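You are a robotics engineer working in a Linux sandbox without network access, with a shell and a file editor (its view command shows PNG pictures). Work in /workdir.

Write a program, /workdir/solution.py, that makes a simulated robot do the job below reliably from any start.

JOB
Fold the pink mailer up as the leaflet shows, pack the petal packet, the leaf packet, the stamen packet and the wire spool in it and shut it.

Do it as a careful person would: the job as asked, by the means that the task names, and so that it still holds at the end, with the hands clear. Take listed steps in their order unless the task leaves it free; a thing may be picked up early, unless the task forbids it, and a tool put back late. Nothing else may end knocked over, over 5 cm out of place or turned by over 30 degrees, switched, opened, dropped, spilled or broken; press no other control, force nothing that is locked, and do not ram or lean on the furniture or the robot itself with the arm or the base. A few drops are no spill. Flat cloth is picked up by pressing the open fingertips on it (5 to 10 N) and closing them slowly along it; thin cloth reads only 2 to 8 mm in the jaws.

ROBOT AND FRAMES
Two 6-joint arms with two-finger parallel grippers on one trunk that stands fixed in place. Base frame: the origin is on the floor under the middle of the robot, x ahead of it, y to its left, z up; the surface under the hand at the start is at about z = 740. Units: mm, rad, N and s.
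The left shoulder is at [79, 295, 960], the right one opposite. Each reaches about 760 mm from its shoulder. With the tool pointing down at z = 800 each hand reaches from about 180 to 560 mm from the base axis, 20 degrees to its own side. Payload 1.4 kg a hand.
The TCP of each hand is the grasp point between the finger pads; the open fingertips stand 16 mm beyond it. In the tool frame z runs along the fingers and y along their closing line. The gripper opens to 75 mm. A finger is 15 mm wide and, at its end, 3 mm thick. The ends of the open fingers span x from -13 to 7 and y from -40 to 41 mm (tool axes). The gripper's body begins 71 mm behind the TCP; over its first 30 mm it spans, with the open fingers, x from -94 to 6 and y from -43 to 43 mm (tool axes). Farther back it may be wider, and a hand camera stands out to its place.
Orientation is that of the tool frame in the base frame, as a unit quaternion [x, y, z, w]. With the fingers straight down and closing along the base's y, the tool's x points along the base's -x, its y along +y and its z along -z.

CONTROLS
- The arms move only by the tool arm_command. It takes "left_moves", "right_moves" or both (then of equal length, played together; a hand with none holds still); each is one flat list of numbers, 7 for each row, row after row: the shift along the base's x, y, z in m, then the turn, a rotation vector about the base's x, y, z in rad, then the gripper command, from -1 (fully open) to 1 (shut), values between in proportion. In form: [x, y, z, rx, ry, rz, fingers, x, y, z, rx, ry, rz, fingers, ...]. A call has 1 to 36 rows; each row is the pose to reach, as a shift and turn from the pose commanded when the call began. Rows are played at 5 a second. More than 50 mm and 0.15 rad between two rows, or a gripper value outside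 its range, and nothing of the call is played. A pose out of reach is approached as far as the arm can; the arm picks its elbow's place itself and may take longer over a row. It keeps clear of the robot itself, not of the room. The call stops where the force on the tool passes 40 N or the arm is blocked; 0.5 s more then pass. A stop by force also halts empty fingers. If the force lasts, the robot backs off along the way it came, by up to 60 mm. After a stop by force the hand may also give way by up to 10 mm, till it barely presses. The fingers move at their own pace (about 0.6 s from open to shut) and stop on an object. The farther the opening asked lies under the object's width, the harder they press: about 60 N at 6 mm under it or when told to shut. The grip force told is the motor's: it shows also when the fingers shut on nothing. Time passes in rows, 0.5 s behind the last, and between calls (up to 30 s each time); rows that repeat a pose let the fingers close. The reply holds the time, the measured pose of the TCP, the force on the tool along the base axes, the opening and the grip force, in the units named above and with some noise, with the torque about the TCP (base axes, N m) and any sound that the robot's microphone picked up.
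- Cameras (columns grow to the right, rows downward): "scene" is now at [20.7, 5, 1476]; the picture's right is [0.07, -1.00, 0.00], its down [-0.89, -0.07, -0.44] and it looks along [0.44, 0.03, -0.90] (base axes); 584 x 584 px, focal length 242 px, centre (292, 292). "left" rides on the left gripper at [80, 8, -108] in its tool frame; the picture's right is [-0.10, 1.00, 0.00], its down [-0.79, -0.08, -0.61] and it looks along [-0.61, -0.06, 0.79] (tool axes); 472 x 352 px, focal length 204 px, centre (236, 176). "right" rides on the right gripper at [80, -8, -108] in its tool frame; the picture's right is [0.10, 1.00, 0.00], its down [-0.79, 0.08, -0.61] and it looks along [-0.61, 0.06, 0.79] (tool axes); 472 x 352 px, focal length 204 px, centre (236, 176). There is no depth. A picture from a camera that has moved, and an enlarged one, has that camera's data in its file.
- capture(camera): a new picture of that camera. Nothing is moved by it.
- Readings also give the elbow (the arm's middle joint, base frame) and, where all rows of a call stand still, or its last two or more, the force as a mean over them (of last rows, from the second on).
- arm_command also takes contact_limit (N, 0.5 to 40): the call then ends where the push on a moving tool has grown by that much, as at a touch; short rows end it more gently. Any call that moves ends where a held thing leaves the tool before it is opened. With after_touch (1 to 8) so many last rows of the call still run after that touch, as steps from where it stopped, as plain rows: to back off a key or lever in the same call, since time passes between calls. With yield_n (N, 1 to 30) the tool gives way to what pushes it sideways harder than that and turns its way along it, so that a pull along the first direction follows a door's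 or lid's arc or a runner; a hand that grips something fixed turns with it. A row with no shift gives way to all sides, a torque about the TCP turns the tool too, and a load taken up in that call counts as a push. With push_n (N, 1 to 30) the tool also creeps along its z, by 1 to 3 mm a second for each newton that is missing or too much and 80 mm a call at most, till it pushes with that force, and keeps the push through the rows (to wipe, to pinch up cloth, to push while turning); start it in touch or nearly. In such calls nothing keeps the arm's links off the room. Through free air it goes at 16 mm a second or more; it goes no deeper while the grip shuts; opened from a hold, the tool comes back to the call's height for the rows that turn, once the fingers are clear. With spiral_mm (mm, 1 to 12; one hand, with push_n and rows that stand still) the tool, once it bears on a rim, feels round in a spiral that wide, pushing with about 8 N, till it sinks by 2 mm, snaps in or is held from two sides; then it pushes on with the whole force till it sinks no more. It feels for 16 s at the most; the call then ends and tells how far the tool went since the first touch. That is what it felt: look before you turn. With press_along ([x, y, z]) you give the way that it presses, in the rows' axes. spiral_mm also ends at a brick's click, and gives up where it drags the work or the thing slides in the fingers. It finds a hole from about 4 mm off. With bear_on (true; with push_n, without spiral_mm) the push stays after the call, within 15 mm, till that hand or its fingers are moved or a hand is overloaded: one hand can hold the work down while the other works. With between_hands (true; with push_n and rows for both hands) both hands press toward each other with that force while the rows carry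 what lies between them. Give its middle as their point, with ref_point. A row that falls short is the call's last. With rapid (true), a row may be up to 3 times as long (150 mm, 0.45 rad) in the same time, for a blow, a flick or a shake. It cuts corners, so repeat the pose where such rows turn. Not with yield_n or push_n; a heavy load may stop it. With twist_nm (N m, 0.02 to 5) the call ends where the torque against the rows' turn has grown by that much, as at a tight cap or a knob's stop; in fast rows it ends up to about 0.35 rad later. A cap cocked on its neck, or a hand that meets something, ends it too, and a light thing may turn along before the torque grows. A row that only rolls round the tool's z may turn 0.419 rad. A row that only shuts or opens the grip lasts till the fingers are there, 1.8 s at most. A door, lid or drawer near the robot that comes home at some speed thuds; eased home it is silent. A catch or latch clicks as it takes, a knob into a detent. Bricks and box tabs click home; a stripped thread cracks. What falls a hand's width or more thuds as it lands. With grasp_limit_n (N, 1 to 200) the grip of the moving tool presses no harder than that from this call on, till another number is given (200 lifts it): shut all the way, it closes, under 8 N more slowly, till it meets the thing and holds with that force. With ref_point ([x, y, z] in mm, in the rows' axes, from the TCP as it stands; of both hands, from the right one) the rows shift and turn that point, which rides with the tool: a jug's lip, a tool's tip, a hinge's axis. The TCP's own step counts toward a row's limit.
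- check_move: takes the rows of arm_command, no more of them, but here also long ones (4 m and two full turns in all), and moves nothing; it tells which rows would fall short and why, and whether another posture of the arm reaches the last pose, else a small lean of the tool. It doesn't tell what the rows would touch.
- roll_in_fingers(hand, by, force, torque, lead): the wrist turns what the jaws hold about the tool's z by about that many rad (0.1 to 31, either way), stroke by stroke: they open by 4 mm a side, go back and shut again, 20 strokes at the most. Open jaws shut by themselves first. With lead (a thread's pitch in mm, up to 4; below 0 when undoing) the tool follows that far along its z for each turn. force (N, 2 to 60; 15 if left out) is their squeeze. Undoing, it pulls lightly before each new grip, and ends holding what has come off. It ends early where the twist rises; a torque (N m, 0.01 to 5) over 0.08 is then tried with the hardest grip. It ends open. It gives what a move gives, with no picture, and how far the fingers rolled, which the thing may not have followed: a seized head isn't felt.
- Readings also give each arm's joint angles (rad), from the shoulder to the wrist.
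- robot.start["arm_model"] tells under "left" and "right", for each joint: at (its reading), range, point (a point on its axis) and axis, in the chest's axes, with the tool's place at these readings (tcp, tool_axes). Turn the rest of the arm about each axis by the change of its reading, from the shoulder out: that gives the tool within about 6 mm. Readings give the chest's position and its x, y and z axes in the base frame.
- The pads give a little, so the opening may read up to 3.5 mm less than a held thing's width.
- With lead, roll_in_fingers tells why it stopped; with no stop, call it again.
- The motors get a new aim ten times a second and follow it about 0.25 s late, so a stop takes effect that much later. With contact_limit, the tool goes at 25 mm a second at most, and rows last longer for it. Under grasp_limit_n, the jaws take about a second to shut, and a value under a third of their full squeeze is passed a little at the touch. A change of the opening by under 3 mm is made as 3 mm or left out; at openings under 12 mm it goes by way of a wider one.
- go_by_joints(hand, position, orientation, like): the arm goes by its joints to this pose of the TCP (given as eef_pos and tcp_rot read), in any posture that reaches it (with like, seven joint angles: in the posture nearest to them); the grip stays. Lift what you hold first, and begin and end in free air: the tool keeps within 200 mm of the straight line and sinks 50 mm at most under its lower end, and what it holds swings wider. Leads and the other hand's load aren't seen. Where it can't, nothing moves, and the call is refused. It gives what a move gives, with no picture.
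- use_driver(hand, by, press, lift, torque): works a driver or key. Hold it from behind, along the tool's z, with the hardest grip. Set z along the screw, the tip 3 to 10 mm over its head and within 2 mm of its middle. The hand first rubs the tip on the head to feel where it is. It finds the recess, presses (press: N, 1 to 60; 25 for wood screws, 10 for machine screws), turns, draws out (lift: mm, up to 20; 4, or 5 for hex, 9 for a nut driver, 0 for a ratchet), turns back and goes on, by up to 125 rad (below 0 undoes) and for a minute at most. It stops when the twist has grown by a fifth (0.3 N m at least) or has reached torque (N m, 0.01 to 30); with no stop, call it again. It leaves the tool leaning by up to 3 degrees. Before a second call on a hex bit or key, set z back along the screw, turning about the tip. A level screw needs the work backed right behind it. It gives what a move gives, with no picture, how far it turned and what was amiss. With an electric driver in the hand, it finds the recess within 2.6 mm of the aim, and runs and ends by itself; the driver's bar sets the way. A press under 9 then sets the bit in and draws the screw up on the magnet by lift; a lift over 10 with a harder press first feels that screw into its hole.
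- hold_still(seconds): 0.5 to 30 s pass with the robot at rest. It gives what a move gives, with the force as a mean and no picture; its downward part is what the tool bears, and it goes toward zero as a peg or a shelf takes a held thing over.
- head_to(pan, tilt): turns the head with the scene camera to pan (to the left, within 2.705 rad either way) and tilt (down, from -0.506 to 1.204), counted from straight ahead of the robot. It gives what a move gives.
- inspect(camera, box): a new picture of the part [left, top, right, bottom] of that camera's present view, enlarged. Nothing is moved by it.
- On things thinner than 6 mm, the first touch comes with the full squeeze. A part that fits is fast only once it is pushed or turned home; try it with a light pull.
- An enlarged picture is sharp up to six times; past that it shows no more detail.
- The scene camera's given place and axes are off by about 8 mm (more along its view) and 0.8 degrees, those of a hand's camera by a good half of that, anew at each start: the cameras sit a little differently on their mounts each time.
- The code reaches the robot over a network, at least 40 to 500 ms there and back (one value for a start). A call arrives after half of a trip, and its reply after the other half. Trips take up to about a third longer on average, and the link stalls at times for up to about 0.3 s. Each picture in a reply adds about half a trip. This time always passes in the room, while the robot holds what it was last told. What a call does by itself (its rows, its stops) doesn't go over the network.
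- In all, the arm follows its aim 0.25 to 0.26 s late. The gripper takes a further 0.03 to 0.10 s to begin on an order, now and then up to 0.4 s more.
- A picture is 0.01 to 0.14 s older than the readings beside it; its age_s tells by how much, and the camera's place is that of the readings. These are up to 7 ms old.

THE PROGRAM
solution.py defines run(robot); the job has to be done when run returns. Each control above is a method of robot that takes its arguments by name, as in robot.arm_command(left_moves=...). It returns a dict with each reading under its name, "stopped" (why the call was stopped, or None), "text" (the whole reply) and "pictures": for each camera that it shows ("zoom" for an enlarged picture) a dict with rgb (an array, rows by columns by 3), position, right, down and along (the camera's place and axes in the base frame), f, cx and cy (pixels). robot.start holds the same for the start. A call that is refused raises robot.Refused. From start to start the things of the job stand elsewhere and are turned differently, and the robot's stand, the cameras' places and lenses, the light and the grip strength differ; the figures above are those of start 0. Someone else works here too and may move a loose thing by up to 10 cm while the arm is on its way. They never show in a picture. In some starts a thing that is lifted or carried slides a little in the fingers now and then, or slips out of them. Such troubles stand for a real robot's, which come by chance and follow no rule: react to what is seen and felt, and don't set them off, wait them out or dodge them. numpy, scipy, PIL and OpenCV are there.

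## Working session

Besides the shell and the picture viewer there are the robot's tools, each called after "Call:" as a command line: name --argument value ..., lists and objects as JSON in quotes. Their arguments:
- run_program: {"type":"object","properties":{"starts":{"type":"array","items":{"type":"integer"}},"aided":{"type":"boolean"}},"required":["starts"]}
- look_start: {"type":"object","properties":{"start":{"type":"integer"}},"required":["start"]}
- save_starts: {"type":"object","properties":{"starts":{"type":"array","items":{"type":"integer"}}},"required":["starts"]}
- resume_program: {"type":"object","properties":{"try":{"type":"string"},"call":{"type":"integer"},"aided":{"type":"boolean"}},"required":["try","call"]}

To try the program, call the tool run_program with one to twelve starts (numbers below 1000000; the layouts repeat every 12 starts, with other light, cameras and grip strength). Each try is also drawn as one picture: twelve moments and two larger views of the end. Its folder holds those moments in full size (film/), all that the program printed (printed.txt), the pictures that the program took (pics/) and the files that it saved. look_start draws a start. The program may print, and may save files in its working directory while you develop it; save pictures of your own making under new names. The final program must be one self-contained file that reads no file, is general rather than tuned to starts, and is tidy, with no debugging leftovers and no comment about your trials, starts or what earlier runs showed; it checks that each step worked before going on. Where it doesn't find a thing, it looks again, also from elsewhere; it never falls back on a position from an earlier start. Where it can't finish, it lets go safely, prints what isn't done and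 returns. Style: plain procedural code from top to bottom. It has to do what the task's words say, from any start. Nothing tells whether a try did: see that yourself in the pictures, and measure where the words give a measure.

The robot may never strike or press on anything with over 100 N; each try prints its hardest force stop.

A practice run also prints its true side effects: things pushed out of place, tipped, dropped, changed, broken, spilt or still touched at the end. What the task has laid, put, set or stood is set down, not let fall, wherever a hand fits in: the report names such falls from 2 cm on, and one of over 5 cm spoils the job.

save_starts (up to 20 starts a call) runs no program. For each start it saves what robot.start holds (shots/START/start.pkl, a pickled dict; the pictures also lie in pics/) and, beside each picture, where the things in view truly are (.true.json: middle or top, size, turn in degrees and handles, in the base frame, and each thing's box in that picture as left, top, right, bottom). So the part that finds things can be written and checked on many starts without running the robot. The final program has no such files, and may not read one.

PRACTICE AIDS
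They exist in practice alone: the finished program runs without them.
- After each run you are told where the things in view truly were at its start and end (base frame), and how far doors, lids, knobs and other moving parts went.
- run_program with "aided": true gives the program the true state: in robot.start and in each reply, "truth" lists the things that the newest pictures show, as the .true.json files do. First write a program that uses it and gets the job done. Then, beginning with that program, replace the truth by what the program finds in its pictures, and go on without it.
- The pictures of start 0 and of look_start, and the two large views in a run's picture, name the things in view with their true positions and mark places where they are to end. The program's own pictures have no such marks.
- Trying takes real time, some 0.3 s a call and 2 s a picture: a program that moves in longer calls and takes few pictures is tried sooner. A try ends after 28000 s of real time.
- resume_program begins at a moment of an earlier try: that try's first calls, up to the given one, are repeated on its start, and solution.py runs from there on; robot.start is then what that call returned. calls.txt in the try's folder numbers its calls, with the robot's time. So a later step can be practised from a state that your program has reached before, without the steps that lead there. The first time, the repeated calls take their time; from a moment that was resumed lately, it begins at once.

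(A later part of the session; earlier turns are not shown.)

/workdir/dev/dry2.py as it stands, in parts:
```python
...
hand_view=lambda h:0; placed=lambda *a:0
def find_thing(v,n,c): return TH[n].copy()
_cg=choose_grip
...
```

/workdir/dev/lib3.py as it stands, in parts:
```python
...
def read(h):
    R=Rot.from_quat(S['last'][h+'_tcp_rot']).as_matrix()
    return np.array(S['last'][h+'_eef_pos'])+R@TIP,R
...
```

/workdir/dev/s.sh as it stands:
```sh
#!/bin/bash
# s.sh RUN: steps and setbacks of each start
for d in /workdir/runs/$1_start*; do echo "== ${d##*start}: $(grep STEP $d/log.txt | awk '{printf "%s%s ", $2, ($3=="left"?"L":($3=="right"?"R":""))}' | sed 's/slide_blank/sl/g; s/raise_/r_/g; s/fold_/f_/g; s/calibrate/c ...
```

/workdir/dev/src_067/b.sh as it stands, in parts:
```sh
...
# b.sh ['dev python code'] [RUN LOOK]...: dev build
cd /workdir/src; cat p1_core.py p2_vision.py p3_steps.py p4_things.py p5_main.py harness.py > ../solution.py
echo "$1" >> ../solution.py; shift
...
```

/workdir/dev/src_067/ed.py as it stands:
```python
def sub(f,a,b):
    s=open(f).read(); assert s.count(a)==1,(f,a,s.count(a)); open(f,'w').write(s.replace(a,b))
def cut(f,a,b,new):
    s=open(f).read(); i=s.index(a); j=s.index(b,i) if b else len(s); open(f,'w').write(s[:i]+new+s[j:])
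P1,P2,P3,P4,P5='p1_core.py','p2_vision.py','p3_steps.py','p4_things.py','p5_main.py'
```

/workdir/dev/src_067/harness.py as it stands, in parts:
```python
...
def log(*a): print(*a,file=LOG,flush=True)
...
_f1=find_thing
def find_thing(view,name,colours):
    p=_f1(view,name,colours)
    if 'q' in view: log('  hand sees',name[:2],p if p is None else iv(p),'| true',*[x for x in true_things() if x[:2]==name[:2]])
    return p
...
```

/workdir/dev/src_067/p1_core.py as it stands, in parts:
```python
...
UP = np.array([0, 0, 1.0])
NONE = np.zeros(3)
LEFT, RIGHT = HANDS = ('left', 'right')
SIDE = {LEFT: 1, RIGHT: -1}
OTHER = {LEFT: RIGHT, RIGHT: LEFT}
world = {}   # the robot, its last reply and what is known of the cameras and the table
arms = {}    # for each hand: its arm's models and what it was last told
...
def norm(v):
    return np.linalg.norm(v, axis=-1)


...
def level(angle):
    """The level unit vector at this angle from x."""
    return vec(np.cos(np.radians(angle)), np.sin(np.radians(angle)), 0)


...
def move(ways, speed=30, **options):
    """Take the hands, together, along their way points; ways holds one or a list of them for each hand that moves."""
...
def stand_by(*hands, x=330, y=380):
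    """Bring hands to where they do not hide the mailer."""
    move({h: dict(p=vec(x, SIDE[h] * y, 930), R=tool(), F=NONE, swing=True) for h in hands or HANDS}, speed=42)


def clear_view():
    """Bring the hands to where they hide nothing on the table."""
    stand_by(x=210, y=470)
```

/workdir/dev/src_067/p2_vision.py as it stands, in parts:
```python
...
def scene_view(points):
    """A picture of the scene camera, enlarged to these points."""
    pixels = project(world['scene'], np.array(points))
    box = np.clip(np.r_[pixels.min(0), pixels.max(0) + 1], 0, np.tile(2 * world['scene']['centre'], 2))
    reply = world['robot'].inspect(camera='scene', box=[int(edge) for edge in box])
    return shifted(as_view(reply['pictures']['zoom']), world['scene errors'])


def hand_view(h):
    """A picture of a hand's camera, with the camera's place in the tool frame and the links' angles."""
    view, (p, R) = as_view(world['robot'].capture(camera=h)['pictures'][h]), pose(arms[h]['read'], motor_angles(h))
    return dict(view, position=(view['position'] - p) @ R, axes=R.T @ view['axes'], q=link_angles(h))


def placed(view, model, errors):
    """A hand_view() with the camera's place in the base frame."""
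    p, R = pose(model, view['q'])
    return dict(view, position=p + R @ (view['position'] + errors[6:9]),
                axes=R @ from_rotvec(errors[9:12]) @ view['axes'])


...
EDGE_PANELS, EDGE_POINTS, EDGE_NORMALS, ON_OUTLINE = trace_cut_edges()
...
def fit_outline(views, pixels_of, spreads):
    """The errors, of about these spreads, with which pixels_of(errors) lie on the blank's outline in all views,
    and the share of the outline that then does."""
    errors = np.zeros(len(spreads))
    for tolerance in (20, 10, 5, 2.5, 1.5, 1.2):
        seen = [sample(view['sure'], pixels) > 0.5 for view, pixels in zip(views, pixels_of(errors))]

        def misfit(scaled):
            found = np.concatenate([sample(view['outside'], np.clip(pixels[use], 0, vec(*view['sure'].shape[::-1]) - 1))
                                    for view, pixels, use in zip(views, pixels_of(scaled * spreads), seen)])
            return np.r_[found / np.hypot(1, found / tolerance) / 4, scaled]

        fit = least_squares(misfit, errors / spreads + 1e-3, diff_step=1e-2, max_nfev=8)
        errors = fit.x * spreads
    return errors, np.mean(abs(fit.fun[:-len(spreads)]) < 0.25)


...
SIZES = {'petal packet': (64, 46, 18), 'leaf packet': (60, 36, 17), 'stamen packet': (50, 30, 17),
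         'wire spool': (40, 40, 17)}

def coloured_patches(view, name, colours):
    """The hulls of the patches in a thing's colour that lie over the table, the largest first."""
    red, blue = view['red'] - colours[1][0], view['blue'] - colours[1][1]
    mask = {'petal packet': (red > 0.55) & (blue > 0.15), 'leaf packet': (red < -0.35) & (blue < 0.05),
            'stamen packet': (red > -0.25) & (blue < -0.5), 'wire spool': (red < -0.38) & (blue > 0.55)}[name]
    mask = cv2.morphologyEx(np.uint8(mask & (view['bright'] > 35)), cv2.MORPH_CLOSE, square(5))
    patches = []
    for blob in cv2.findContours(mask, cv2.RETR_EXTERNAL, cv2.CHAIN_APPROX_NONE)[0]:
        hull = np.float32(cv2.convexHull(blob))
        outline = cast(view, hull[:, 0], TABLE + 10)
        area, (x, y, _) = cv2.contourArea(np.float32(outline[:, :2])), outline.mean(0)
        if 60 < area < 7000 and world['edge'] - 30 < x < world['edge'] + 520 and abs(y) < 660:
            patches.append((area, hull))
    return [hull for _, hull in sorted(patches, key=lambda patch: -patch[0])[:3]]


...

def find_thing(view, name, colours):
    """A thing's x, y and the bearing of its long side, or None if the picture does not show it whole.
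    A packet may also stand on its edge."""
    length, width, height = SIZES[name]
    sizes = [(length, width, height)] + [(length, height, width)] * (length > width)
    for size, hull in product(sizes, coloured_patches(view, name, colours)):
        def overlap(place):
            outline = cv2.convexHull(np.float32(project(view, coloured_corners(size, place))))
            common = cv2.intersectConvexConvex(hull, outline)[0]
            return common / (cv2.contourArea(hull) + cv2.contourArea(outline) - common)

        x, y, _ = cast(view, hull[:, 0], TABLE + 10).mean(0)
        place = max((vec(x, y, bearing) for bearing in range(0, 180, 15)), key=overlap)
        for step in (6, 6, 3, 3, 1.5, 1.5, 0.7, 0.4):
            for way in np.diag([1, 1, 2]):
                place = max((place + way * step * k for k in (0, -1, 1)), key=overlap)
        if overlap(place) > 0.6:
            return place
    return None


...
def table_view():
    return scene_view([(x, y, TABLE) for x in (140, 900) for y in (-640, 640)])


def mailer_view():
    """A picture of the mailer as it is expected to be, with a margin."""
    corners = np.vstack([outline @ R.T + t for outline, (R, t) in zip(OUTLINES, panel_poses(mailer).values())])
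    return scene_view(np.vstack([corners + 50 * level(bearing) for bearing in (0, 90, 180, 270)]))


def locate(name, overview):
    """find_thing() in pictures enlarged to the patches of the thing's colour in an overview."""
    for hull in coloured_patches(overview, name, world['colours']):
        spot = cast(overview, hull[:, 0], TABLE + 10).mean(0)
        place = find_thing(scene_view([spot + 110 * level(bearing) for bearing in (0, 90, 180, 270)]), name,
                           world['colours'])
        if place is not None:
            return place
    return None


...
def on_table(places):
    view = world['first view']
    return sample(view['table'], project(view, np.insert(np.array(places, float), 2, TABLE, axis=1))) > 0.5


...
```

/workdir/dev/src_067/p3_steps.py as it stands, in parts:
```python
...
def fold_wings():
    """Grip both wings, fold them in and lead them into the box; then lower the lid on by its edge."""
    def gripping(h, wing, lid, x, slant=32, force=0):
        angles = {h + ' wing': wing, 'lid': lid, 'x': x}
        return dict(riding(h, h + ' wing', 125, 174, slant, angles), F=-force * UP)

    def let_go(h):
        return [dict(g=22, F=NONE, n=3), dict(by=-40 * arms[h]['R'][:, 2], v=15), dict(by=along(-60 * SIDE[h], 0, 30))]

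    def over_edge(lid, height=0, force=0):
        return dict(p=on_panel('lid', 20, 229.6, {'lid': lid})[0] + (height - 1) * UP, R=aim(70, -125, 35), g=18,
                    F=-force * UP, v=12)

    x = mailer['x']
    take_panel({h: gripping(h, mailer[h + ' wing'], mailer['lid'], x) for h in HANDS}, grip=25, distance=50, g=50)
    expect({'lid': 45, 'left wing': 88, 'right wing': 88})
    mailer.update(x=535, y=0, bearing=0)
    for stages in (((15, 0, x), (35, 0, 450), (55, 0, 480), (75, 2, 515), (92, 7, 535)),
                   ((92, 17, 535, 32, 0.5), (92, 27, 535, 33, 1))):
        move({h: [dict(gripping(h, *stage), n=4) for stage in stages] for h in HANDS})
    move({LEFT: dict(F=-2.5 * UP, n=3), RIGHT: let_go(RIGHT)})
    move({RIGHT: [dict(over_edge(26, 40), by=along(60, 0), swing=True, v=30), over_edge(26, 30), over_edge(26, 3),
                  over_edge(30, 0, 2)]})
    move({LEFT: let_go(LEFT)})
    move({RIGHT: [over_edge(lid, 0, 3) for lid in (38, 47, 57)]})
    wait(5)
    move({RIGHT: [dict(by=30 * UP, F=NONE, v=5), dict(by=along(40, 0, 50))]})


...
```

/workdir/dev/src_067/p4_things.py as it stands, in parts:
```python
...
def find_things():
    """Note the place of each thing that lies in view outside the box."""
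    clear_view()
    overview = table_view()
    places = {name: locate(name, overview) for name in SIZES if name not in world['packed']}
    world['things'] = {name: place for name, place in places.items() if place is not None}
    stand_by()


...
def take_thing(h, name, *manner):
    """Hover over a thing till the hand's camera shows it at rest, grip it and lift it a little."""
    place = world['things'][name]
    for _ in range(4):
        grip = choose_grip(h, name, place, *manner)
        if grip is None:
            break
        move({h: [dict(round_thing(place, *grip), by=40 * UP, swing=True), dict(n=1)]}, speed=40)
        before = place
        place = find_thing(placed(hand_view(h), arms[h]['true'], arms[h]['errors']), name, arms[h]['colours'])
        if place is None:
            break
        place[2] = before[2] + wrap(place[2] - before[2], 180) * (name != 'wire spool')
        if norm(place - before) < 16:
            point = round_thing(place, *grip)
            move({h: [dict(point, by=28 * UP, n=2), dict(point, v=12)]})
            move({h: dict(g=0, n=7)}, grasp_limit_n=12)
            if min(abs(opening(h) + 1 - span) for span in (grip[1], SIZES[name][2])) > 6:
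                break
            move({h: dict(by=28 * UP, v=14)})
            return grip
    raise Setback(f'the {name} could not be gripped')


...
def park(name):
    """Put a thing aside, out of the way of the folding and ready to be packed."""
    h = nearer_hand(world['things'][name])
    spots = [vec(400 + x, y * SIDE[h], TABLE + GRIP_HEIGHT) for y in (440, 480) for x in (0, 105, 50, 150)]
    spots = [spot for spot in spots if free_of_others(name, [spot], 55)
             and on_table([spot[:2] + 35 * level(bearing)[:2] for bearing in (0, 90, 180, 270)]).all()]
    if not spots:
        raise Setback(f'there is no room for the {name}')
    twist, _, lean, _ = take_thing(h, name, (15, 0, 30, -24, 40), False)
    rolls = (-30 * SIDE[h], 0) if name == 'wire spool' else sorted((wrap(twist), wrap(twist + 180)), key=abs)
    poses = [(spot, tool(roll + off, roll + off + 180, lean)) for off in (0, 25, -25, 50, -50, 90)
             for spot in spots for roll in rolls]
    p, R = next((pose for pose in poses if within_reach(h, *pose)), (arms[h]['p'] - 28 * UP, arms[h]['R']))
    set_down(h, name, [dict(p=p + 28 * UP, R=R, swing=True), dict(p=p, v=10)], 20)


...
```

```bash
cd /workdir; dev/s.sh 067; for s in $(seq 48 59); do tail -1 runs/067_start$s/log.txt | grep -oE '(pe|le|st|wi)(in)?\([^)]*\)( tilt[0-9]+)?' | tr '\n' ' '; echo; done
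```

```text
== 48: cal park park park park sl sl STD r_sideL f_sideL press_sideL 4pack pack pack f_tuck f_wings tuck_in 
  hand sees st (584,-652,-11) | true st(403,-439,8,1)	SETBACK the stamen packet could not be gripped
  #436 set_down:2 r(319,26,33) e(274,49,23) g6.6 f1 | 	SETBACK stopped in row 6 (right hand): the held thing left the tool
== 49: cal park park park sl STD press_sideR right_lidR f_sideR r_sideL f_sideL 4pack f_tuck f_wings tuck_in 
== 50: cal park park park sl sl sl sl sl sl STD r_sideL f_sideL press_sideL 4pack f_tuck f_wings tuck_in 
== 51: cal park park park park sl sl sl sl sl STD r_sideL f_sideL press_sideL 4pack f_tuck f_wings tuck_in 
== 52: cal park park park sl sl sl STD r_sideL f_sideL 4pack f_tuck f_wings tuck_in 
== 53: cal park park park park sl sl sl sl STD press_sideR r_sideL f_sideL 4pack f_tuck f_wings tuck_in 
== 54: cal park park park park sl sl STD r_sideL f_sideL 4pack f_tuck f_wings tuck_in press_lid 
== 55: cal park park park park sl sl STD press_sideR r_sideL f_sideL 4pack f_tuck f_wings tuck_in press_lid press_lid 
== 56: cal park park sl r_front r_front f_front r_back bring f_back f_earsR f_earsL r_sideR right_lidR f_sideR press_sideR r_sideL f_sideL pack pack pack park pack f_tuck f_wings tuck_in press_lid 
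  #110 get_under_front:10 r(78,-88,0) e(-2,-3,-2) g62.7 f1 | 	SETBACK stopped in row 9 (right hand): the force on the tool passed its limit at 40 N 
  #438 tuck_in:17 r(-16,-36,86) e(4,2,1) g33.0 f2 | lid=68 LS=83 tuck=112	SETBACK stopped in row 12 (right hand): the held thing left the tool
== 57: cal park park park park sl STD press_sideR r_sideL f_sideL pack pack pack park pack pack f_tuck f_wings tuck_in 
  hand sees st (335,-377,5) | true st(327,-377,8,5)	SETBACK the stamen packet could not be gripped
== 58: cal park park park park sl sl sl sl STD r_sideL f_sideL 4pack f_tuck f_wings tuck_in 
== 59: cal park park park park sl sl STD r_sideL f_sideL 4pack f_tuck f_wings tuck_in 
pein(-57,8,12,-10) lein(-5,2,11,-2) stin(44,23,11,-2) wiin(47,-25,11,-63) 
pein(-58,5,12,-8) lein(-6,5,11,-1) stin(40,24,11,3) wiin(42,-23,11,26) 
pein(-55,6,12,-6) lein(-7,6,11,-7) stin(42,18,11,-0) wiin(45,-29,11,-2) 
pein(-54,7,12,-5) lein(-1,9,11,-5) stin(44,20,11,-0) wiin(46,-26,11,10) 
pein(-56,7,12,-5) lein(-9,6,11,-5) stin(32,27,11,1) wiin(43,-18,11,-25) 
pein(-56,10,12,-10) lein(-4,3,11,-0) stin(42,29,11,-1) wiin(46,-18,11,83) 
pein(-59,10,12,-8) lein(-7,4,11,0) stin(44,24,11,1) wiin(44,-23,11,63) 
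pein(-57,5,12,-7) lein(-5,6,11,-5) stin(41,21,11,-1) wiin(43,-22,11,-80) 
pein(-57,6,12,-5) lein(-3,8,11,-3) stin(43,24,11,-1) wiin(45,-24,11,7) 
pein(-57,9,12,-7) lein(-4,5,11,-0) stin(40,22,11,-1) wiin(44,-25,11,79) 
pein(-58,3,12,-6) lein(-6,1,11,1) stin(40,21,11,-0) wiin(41,-26,11,-21) 
pein(-58,11,12,-7) lein(-5,9,11,-0) stin(41,29,11,-0) wiin(43,-19,11,81) 
```

```bash
cd /workdir; sed -n '/STEP pack stamen/,/STEP pack wire/p' runs/067_start48/log.txt | sed 's/F=90.*RW=//' | cut -c1-210; echo; sed -n '/STEP pack stamen/,/STEP pack wire/p' runs/067_start57/log.txt | sed 's/F=90.*RW=//' | cut -c1-210; for s in 54 55; do sed -n '/STEP tuck_in/,$p' runs/067_start$s/log.txt | grep -E 'LOOK|press_home:1' | sed 's/LO=90.*RW=//; s/pein.*//' | cut -c1-150; done
```

```text
STEP pack stamen packet
  #397 take_thing:7 r(438,-18,41) e(-2,-5,-5) g58.7 f2 | 
  hand sees st (584,-652,-11) | true st(403,-439,8,1)
SETBACK the stamen packet could not be gripped
  #401 let_go:10 r(437,-18,41) e(-1,-0,-0) g74.6 f1 | 
  #402 let_go:11 r(440,-51,118) e(1,0,1) g74.6 f3 | 
  #405 let_go:13 l(-371,-79,189) e(0,-0,0) g44.2 f2 | 
  #407 let_go:13 r(440,-50,171) e(-0,1,2) g74.6 f2 | 
LOOK #410 t=933 -12 x=405 y=5 b=-1 u0.000 | ERR  pein(-57,9,12,-10) lein(-5,4,11,-2) ['petal packet', 'leaf packet']
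  things st(400,-434,1) wi(503,-440,-2) | true pein(-57,9,12,-10) lein(-5,4,11,-2) st(403,-439,8,1) wi(507,-444,8,-60)
STEP pack stamen packet
  #417 take_thing:7 r(437,-18,42) e(-3,-5,-4) g57.7 f1 | 
  hand sees st (403,-439,1) | true st(403,-439,8,1)
  #419 take_thing:15 r(443,-12,5) e(-1,-2,-1) g57.7 f2 | 
  #420 take_thing:16 r(443,-13,3) e(-2,-3,-3) g29.5 f3 | 
  #421 take_thing:19 r(444,-9,34) e(-0,1,-0) g29.5 f3 | 
  #422 set_down:2 r(44,9,10) e(1,-2,0) g29.5 f3 | 
  #423 set_down:2 r(43,11,9) e(-0,-0,0) g29.5 f4 | 
  #424 set_down:5 r(43,10,98) e(-0,-1,-1) g38.5 f2 | x=408
LOOK #426 t=965 -10 x=407 y=4 u0.000 | ERR  pein(-57,9,12,-10) lein(-5,3,11,-2) stin(44,23,11,-2) ['petal packet', 'leaf packet', 'stamen packet']
  things wi(503,-440,16) | true pein(-57,9,12,-10) lein(-5,3,11,-2) stin(44,23,11,-2) wi(507,-444,8,-60)
STEP pack wire spool

STEP pack stamen packet
  #364 take_thing:7 r(444,-2,41) e(0,-3,-5) g56.6 f2 | 
  hand sees st (335,-377,5) | true st(327,-377,8,5)
SETBACK the stamen packet could not be gripped
  #368 let_go:10 r(443,-2,40) e(-1,1,0) g74.9 f1 | 
  #369 let_go:11 r(445,-35,116) e(1,2,1) g74.9 f3 | 
  #372 let_go:13 l(-370,-90,190) e(0,-0,-0) g44.5 f3 | 
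  #374 let_go:13 r(447,-35,167) e(1,1,1) g74.9 f4 | 
LOOK #377 t=926 -12 x=404 y=6 b=-2 u0.000 | ERR  pein(-56,12,12,-7) lein(-4,7,11,-1) ['petal packet', 'leaf packet']
  things st(327,-375,5) wi(505,-439,17) | true pein(-56,12,12,-7) lein(-4,7,11,-1) st(327,-377,8,5) wi(505,-440,8,78)
STEP park stamen packet
  #383 take_thing:7 r(381,-65,44) e(-3,-4,-2) g58.1 f2 | 
  hand sees st (329,-377,5) | true st(327,-377,8,5)
  #385 take_thing:15 r(385,-61,6) e(-2,-2,-0) g58.1 f3 | 
  #386 take_thing:16 r(384,-61,4) e(-2,-3,-2) g29.6 f4 | 
  #387 take_thing:19 r(386,-58,35) e(-0,1,1) g29.6 f3 | 
  #388 set_down:2 r(447,12,6) e(1,-3,-0) g29.6 f3 | 
  #389 set_down:5 r(445,14,94) e(-1,-0,-2) g49.5 f3 | 
LOOK #391 t=951 -12 x=404 y=6 b=-2 u0.000 | ERR  pein(-56,12,12,-7) lein(-4,7,11,-1) ['petal packet', 'leaf packet']
  things st(400,-439,-2) wi(506,-439,17) | true pein(-56,12,12,-7) lein(-4,7,11,-1) st(399,-440,8,-1) wi(505,-440,8,78)
STEP pack stamen packet
  #397 take_thing:7 r(443,-5,41) e(-2,-7,-5) g57.7 f2 | 
  hand sees st (403,-441,-1) | true st(399,-440,8,-1)
  #399 take_thing:15 r(446,-2,6) e(-1,-6,0) g57.3 f7 | 
  #400 take_thing:16 r(450,3,6) e(2,-2,0) g29.2 f3 | 
  #401 take_thing:19 r(450,6,35) e(2,1,1) g29.2 f4 | 
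  #402 set_down:2 r(42,9,10) e(-1,-2,0) g29.2 f3 | 
  #403 set_down:2 r(41,10,10) e(-2,-1,1) g29.2 f2 | 
  #404 set_down:5 r(43,10,96) e(-0,-1,-3) g38.2 f3 | 
LOOK #406 t=983 -11 x=405 y=6 b=-1 u0.000 | ERR  pein(-56,11,12,-7) lein(-4,7,11,-1) stin(39,21,11,-0) ['petal packet', 'leaf packet', 'stamen packet']
  things wi(505,-439,5) | true pein(-56,11,12,-7) lein(-4,7,11,-1) stin(39,21,11,-0) wi(505,-440,8,78)
STEP pack wire spool
  #420 press_home:1 r(-15,-59,48) e(-0,0,-1) g60.9 f7 | lid=91 tuck=88
LOOK #427 t=1128 F=90 K=90 lid=86 tuck=96 90 x=532 y=-5 u0.000 | ERR lid-5 tuck+8 
  #429 press_home:1 r(-14,-59,48) e(1,0,-1) g60.9 f10 | 
LOOK #436 t=1162 F=90 K=90 lid=92 tuck=86 90 x=533 y=-5 u0.000 | ERR  
  #447 press_home:1 r(-19,-59,48) e(-4,0,-1) g60.6 f9 | lid=91 tuck=88
LOOK #454 t=1331 F=90 K=90 lid=83 tuck=90 88 x=537 y=-2 b=6 u0.000 | ERR lid-8 
  #456 press_home:1 r(-13,-67,48) e(2,-8,-1) g60.6 f12 | 
LOOK #463 t=1366 F=90 K=90 lid=84 tuck=89 88 x=538 y=-1 b=5 u0.000 | ERR lid-8 
  #465 press_home:1 r(-14,-65,48) e(1,-6,-1) g60.6 f12 | 
LOOK #472 t=1401 F=90 K=90 lid=90 tuck=84 88 x=540 b=5 u0.000 | ERR tuck-4 
```

View /workdir/runs/067_start48/film.png

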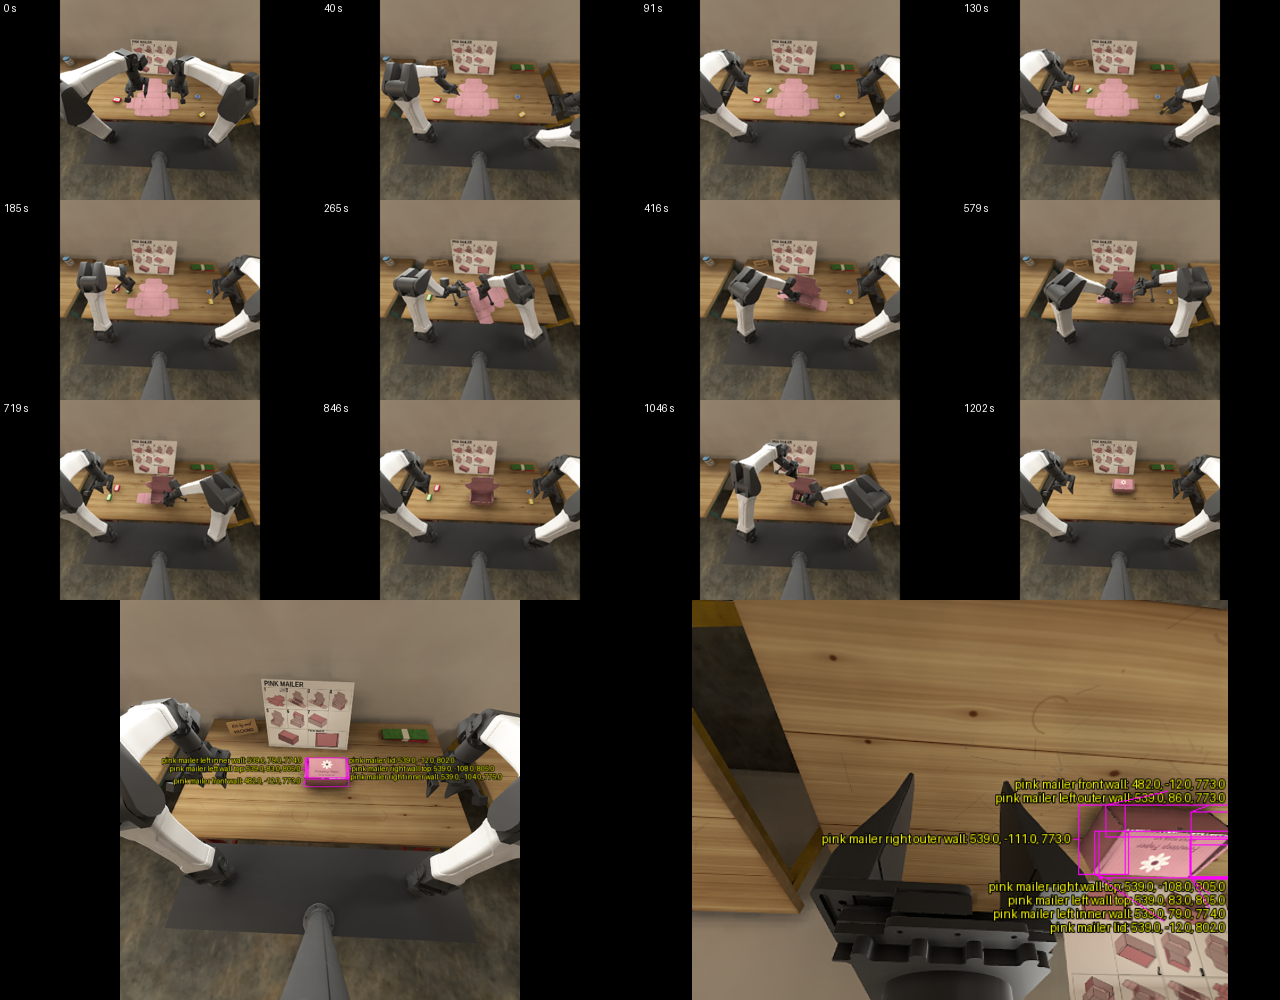

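```bash
cd /workdir/src; python3 - <<'EOF'
from ed import *
sub(P2,'''def coloured_patches(view, name, colours):
    """The hulls of the patches in a thing's colour that lie over the table, the largest first."""
''','''def coloured_patches(view, name, colours, near=None):
    """The hulls of the patches in a thing's colour that lie over the table, or near a place, the largest first."""
''')
sub(P2,'''        if 60 < area < 7000 and world['edge'] - 30 < x < world['edge'] + 520 and abs(y) < 660:
''','''        if (60 < area < 7000 and world['edge'] - 30 < x < world['edge'] + 520 and abs(y) < 610
                and (near is None or norm(near[:2] - (x, y)) < 135)):
''')
sub(P2,"def find_thing(view, name, colours):","def find_thing(view, name, colours, near=None):")
sub(P2,"product(sizes, coloured_patches(view, name, colours)):","product(sizes, coloured_patches(view, name, colours, near)):")
sub(P2,'''        place = find_thing(scene_view([spot + 110 * level(bearing) for bearing in (0, 90, 180, 270)]), name,
                           world['colours'])
        if place is not None:
            return place
    return None
''','''        place = find_thing(scene_view([spot + 110 * way for way in COMPASS]), name, world['colours'], spot)
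        if place is not None:
            return place
    return None


def seen_from_hand(h, name, near=None):
    return find_thing(placed(hand_view(h), arms[h]['true'], arms[h]['errors']), name, arms[h]['colours'], near)
''')
sub(P2,"np.vstack([corners + 50 * level(bearing) for bearing in (0, 90, 180, 270)])","np.vstack([corners + 50 * way for way in COMPASS])")
sub(P4,"on_table([spot[:2] + 35 * level(bearing)[:2] for bearing in (0, 90, 180, 270)]).all()]","on_table((spot + 35 * COMPASS)[:, :2]).all()]")
sub(P2,"scene_view([spot + 110 * way for way in COMPASS])","scene_view(spot + 110 * COMPASS)")
sub(P1,"NONE = np.zeros(3)\n","NONE = np.zeros(3)\nCOMPASS = np.array([(1.0, 0, 0), (0, 1, 0), (-1, 0, 0), (0, -1, 0)])\n")
sub(P4,'''    """Note the place of each thing that lies in view outside the box."""
    clear_view()
    overview = table_view()
    places = {name: locate(name, overview) for name in SIZES if name not in world['packed']}
    world['things'] = {name: place for name, place in places.items() if place is not None}
    stand_by()
''','''    """Note the place of each thing that is not packed. What the head does not see, the hands look for."""
    clear_view()
    overview = table_view()
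    places = {name: locate(name, overview) for name in SIZES if name not in world['packed']}
    stand_by()
    for name, h in product(places, HANDS):
        if places[name] is None:
            places[name] = seen_from_hand(h, name)
    world['things'] = {name: place for name, place in places.items() if place is not None}
''')
sub(P4,'''        before = place
        place = find_thing(placed(hand_view(h), arms[h]['true'], arms[h]['errors']), name, arms[h]['colours'])
''','''        before, place = place, seen_from_hand(h, name, place)
''')
sub(P2,"    return errors, np.mean(abs(fit.fun[:-len(spreads)]) < 0.25)","    misses = fit.fun[:-len(spreads)]\n    return errors, np.sum(abs(misses) < 0.25) / max(len(misses), 100)")
sub(P3,"    def let_go(h):\n","    def release(h):\n")
sub(P3,"RIGHT: let_go(RIGHT)})","RIGHT: release(RIGHT)})")
sub(P3,"move({LEFT: let_go(LEFT)})","move({LEFT: release(LEFT)})")
sub('harness.py',"def find_thing(view,name,colours):\n    p=_f1(view,name,colours)","def find_thing(view,name,colours,near=None):\n    p=_f1(view,name,colours,near)")
EOF
cd /workdir; sed -i 's/def find_thing(v,n,c): return/def find_thing(v,n,c,near=None): return/' dev/dry2.py; python3 dev/dry2.py 3 | tail -8; python3 - <<'EOF'
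import sys
exec(open('/workdir/src/p1_core.py').read()); exec(open('/workdir/src/p2_vision.py').read())
print(ON_OUTLINE.sum())
EOF
cat dev/off.py | head -40
python3 - <<'EOF'
import re,glob,numpy as np
bad=0;n=0
for f in sorted(glob.glob('/workdir/runs/06[267]_start*/log.txt')):
    for l in open(f):
        if l.startswith('  things'):
            a,b=l.split('| true'); A=dict((k,np.array(v.split(','),float)) for k,v in re.findall(r'(\w\w)\(([^)]*)\)',a)); B=dict((k,np.array(v.split(','),float)) for k,v in re.findall(r' (pe|le|st|wi)\(([^)]*)\)',b))
            for k in B:
                n+=1
                if k not in A or np.hypot(*(A[k][:2]-B[k][:2]))>12: bad+=1; print(f.split('/')[-2],k,A.get(k),B[k])
print(bad,n)
EOF
```

```text
pack petal packet t=776 n=250 
pack leaf packet t=803 n=259 
pack stamen packet t=828 n=268 
pack wire spool t=853 n=277 
fold_tuck t=902 n=291 
fold_wings t=948 n=303 
tuck_in t=990 n=316 
The mailer is folded, packed and shut.
398
import pickle,sys,time,glob,json
for f in ('p1_core','p2_vision'): exec(open('/workdir/src/%s.py'%f).read())
np.set_printoptions(precision=1,suppress=True,linewidth=220)
def rec(run):
    d=pickle.load(open(glob.glob('/workdir/runs/%s/rec.pkl'%run)[0],'rb'))
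    for r in d['rec']: r['pic']['rgb']=cv2.imdecode(r['pic']['rgb'],1)
    return d
def load(f):
    p=json.load(open(f+'.json')); p['rgb']=cv2.imread(f+'.png')[...,::-1].copy(); return p
def true0(s): 
    t=json.load(open('/workdir/shots/%d/pics/000_scene.true.json'%s)); return {x['name']:x for x in (t if isinstance(t,list) else t.get('things',t))}
import base64,zlib
def looks(run):
    """yield (call, truth, mailer before, picture) for each mailer_view; sets world from the saved state"""
    d=pickle.load(open('/workdir/runs/%s/rec.pkl'%run,'rb')); files=sorted(glob.glob('/workdir/runs/%s/pics/*.json'%run),key=lambda f:int(f.split('/')[-1].split('_')[0]))
    metas=[(f,json.load(open(f))) for f in files]; out=[]; j=0
    for r in d['rec']:
        while not(abs(metas[j][1]['f']-r['pic']['f'])<.01 and abs(metas[j][1]['cx']-r['pic']['cx'])<.01 and np.allclose(metas[j][1]['position'],r['pic']['position'],atol=.2)): j+=1
        r['file']=metas[j][0][:-5]; j+=1
        if r['call'] in d['states']: r['state']=d['states'][r['call']]; out.append(r)
    return out
def enter(r):
    s=pickle.loads(zlib.decompress(base64.b85decode(r['state']))); world.update(s['world']); mailer.clear(); mailer.update(r['mailer'])
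    for k in('pink','pale','table'): world['first view'][k]=np.float32(world['first view'][k])
    return mark_card(shifted(as_view(load(r['file'])),world['scene errors']))
062_start31 le [395. 432.   0.] [398. 444.   8.   0.]
062_start31 le [395. 432.   0.] [398. 444.   8.   0.]
062_start31 le [395. 432.   1.] [398. 444.   8.   0.]
062_start31 le [395. 432.   0.] [398. 444.   8.   0.]
4 1384
```

```bash
cd /workdir; cat src/mk.sh; cat src/b.sh; wc -l src/p*.py; ls tries 2>/dev/null | tail -3; ls
```

```text
#!/bin/bash
cd /workdir/src; cat "$@" > ../solution.py
#!/bin/bash
# b.sh ['dev python code'] [RUN LOOK]...: dev build
cd /workdir/src; cat p1_core.py p2_vision.py p3_steps.py p4_things.py p5_main.py harness.py > ../solution.py
echo "$1" >> ../solution.py; shift
if [ -n "$1" ]; then python3 - "$@" >> ../solution.py <<'EOP'
import pickle,sys,re
a=sys.argv[1:]; out={}
for run,n in zip(a[::2],a[1::2]):
    t=int(re.search(r'LOOK #%s t=(\d+)'%n,open('/workdir/runs/%s/log.txt'%run).read()).group(1)); assert all(abs(t-u)>4 for u in out)
    out[t]=pickle.load(open('/workdir/runs/%s/rec.pkl'%run,'rb'))['states'][int(n)]
print('DEV["resume"]=%r'%out)
EOP
fi
python3 -m pyflakes ../solution.py 2>/dev/null | grep -v redefinition | head; python3 -m py_compile ../solution.py
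  366 src/p1_core.py
  421 src/p2_vision.py
  558 src/p3_steps.py
  124 src/p4_things.py
  161 src/p5_main.py
 1630 total
__pycache__
dev
pics
runs
shots
show_true.py
solution.py
src
start0
v.png
resume: state of LOOK #n -> resume_program call n-1
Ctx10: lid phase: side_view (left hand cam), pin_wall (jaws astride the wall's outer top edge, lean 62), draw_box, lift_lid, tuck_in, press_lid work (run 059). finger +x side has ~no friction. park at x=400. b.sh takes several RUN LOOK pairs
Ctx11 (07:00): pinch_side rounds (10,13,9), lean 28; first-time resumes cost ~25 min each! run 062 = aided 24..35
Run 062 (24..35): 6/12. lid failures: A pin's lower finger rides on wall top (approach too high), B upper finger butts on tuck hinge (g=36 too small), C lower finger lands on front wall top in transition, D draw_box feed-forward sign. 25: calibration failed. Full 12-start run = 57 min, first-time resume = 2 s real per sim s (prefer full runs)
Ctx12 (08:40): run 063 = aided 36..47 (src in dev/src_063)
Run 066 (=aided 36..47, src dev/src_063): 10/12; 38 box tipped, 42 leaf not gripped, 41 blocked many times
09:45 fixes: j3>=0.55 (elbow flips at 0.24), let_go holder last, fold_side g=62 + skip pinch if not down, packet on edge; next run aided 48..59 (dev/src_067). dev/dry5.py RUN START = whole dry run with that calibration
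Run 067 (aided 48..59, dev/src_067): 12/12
```

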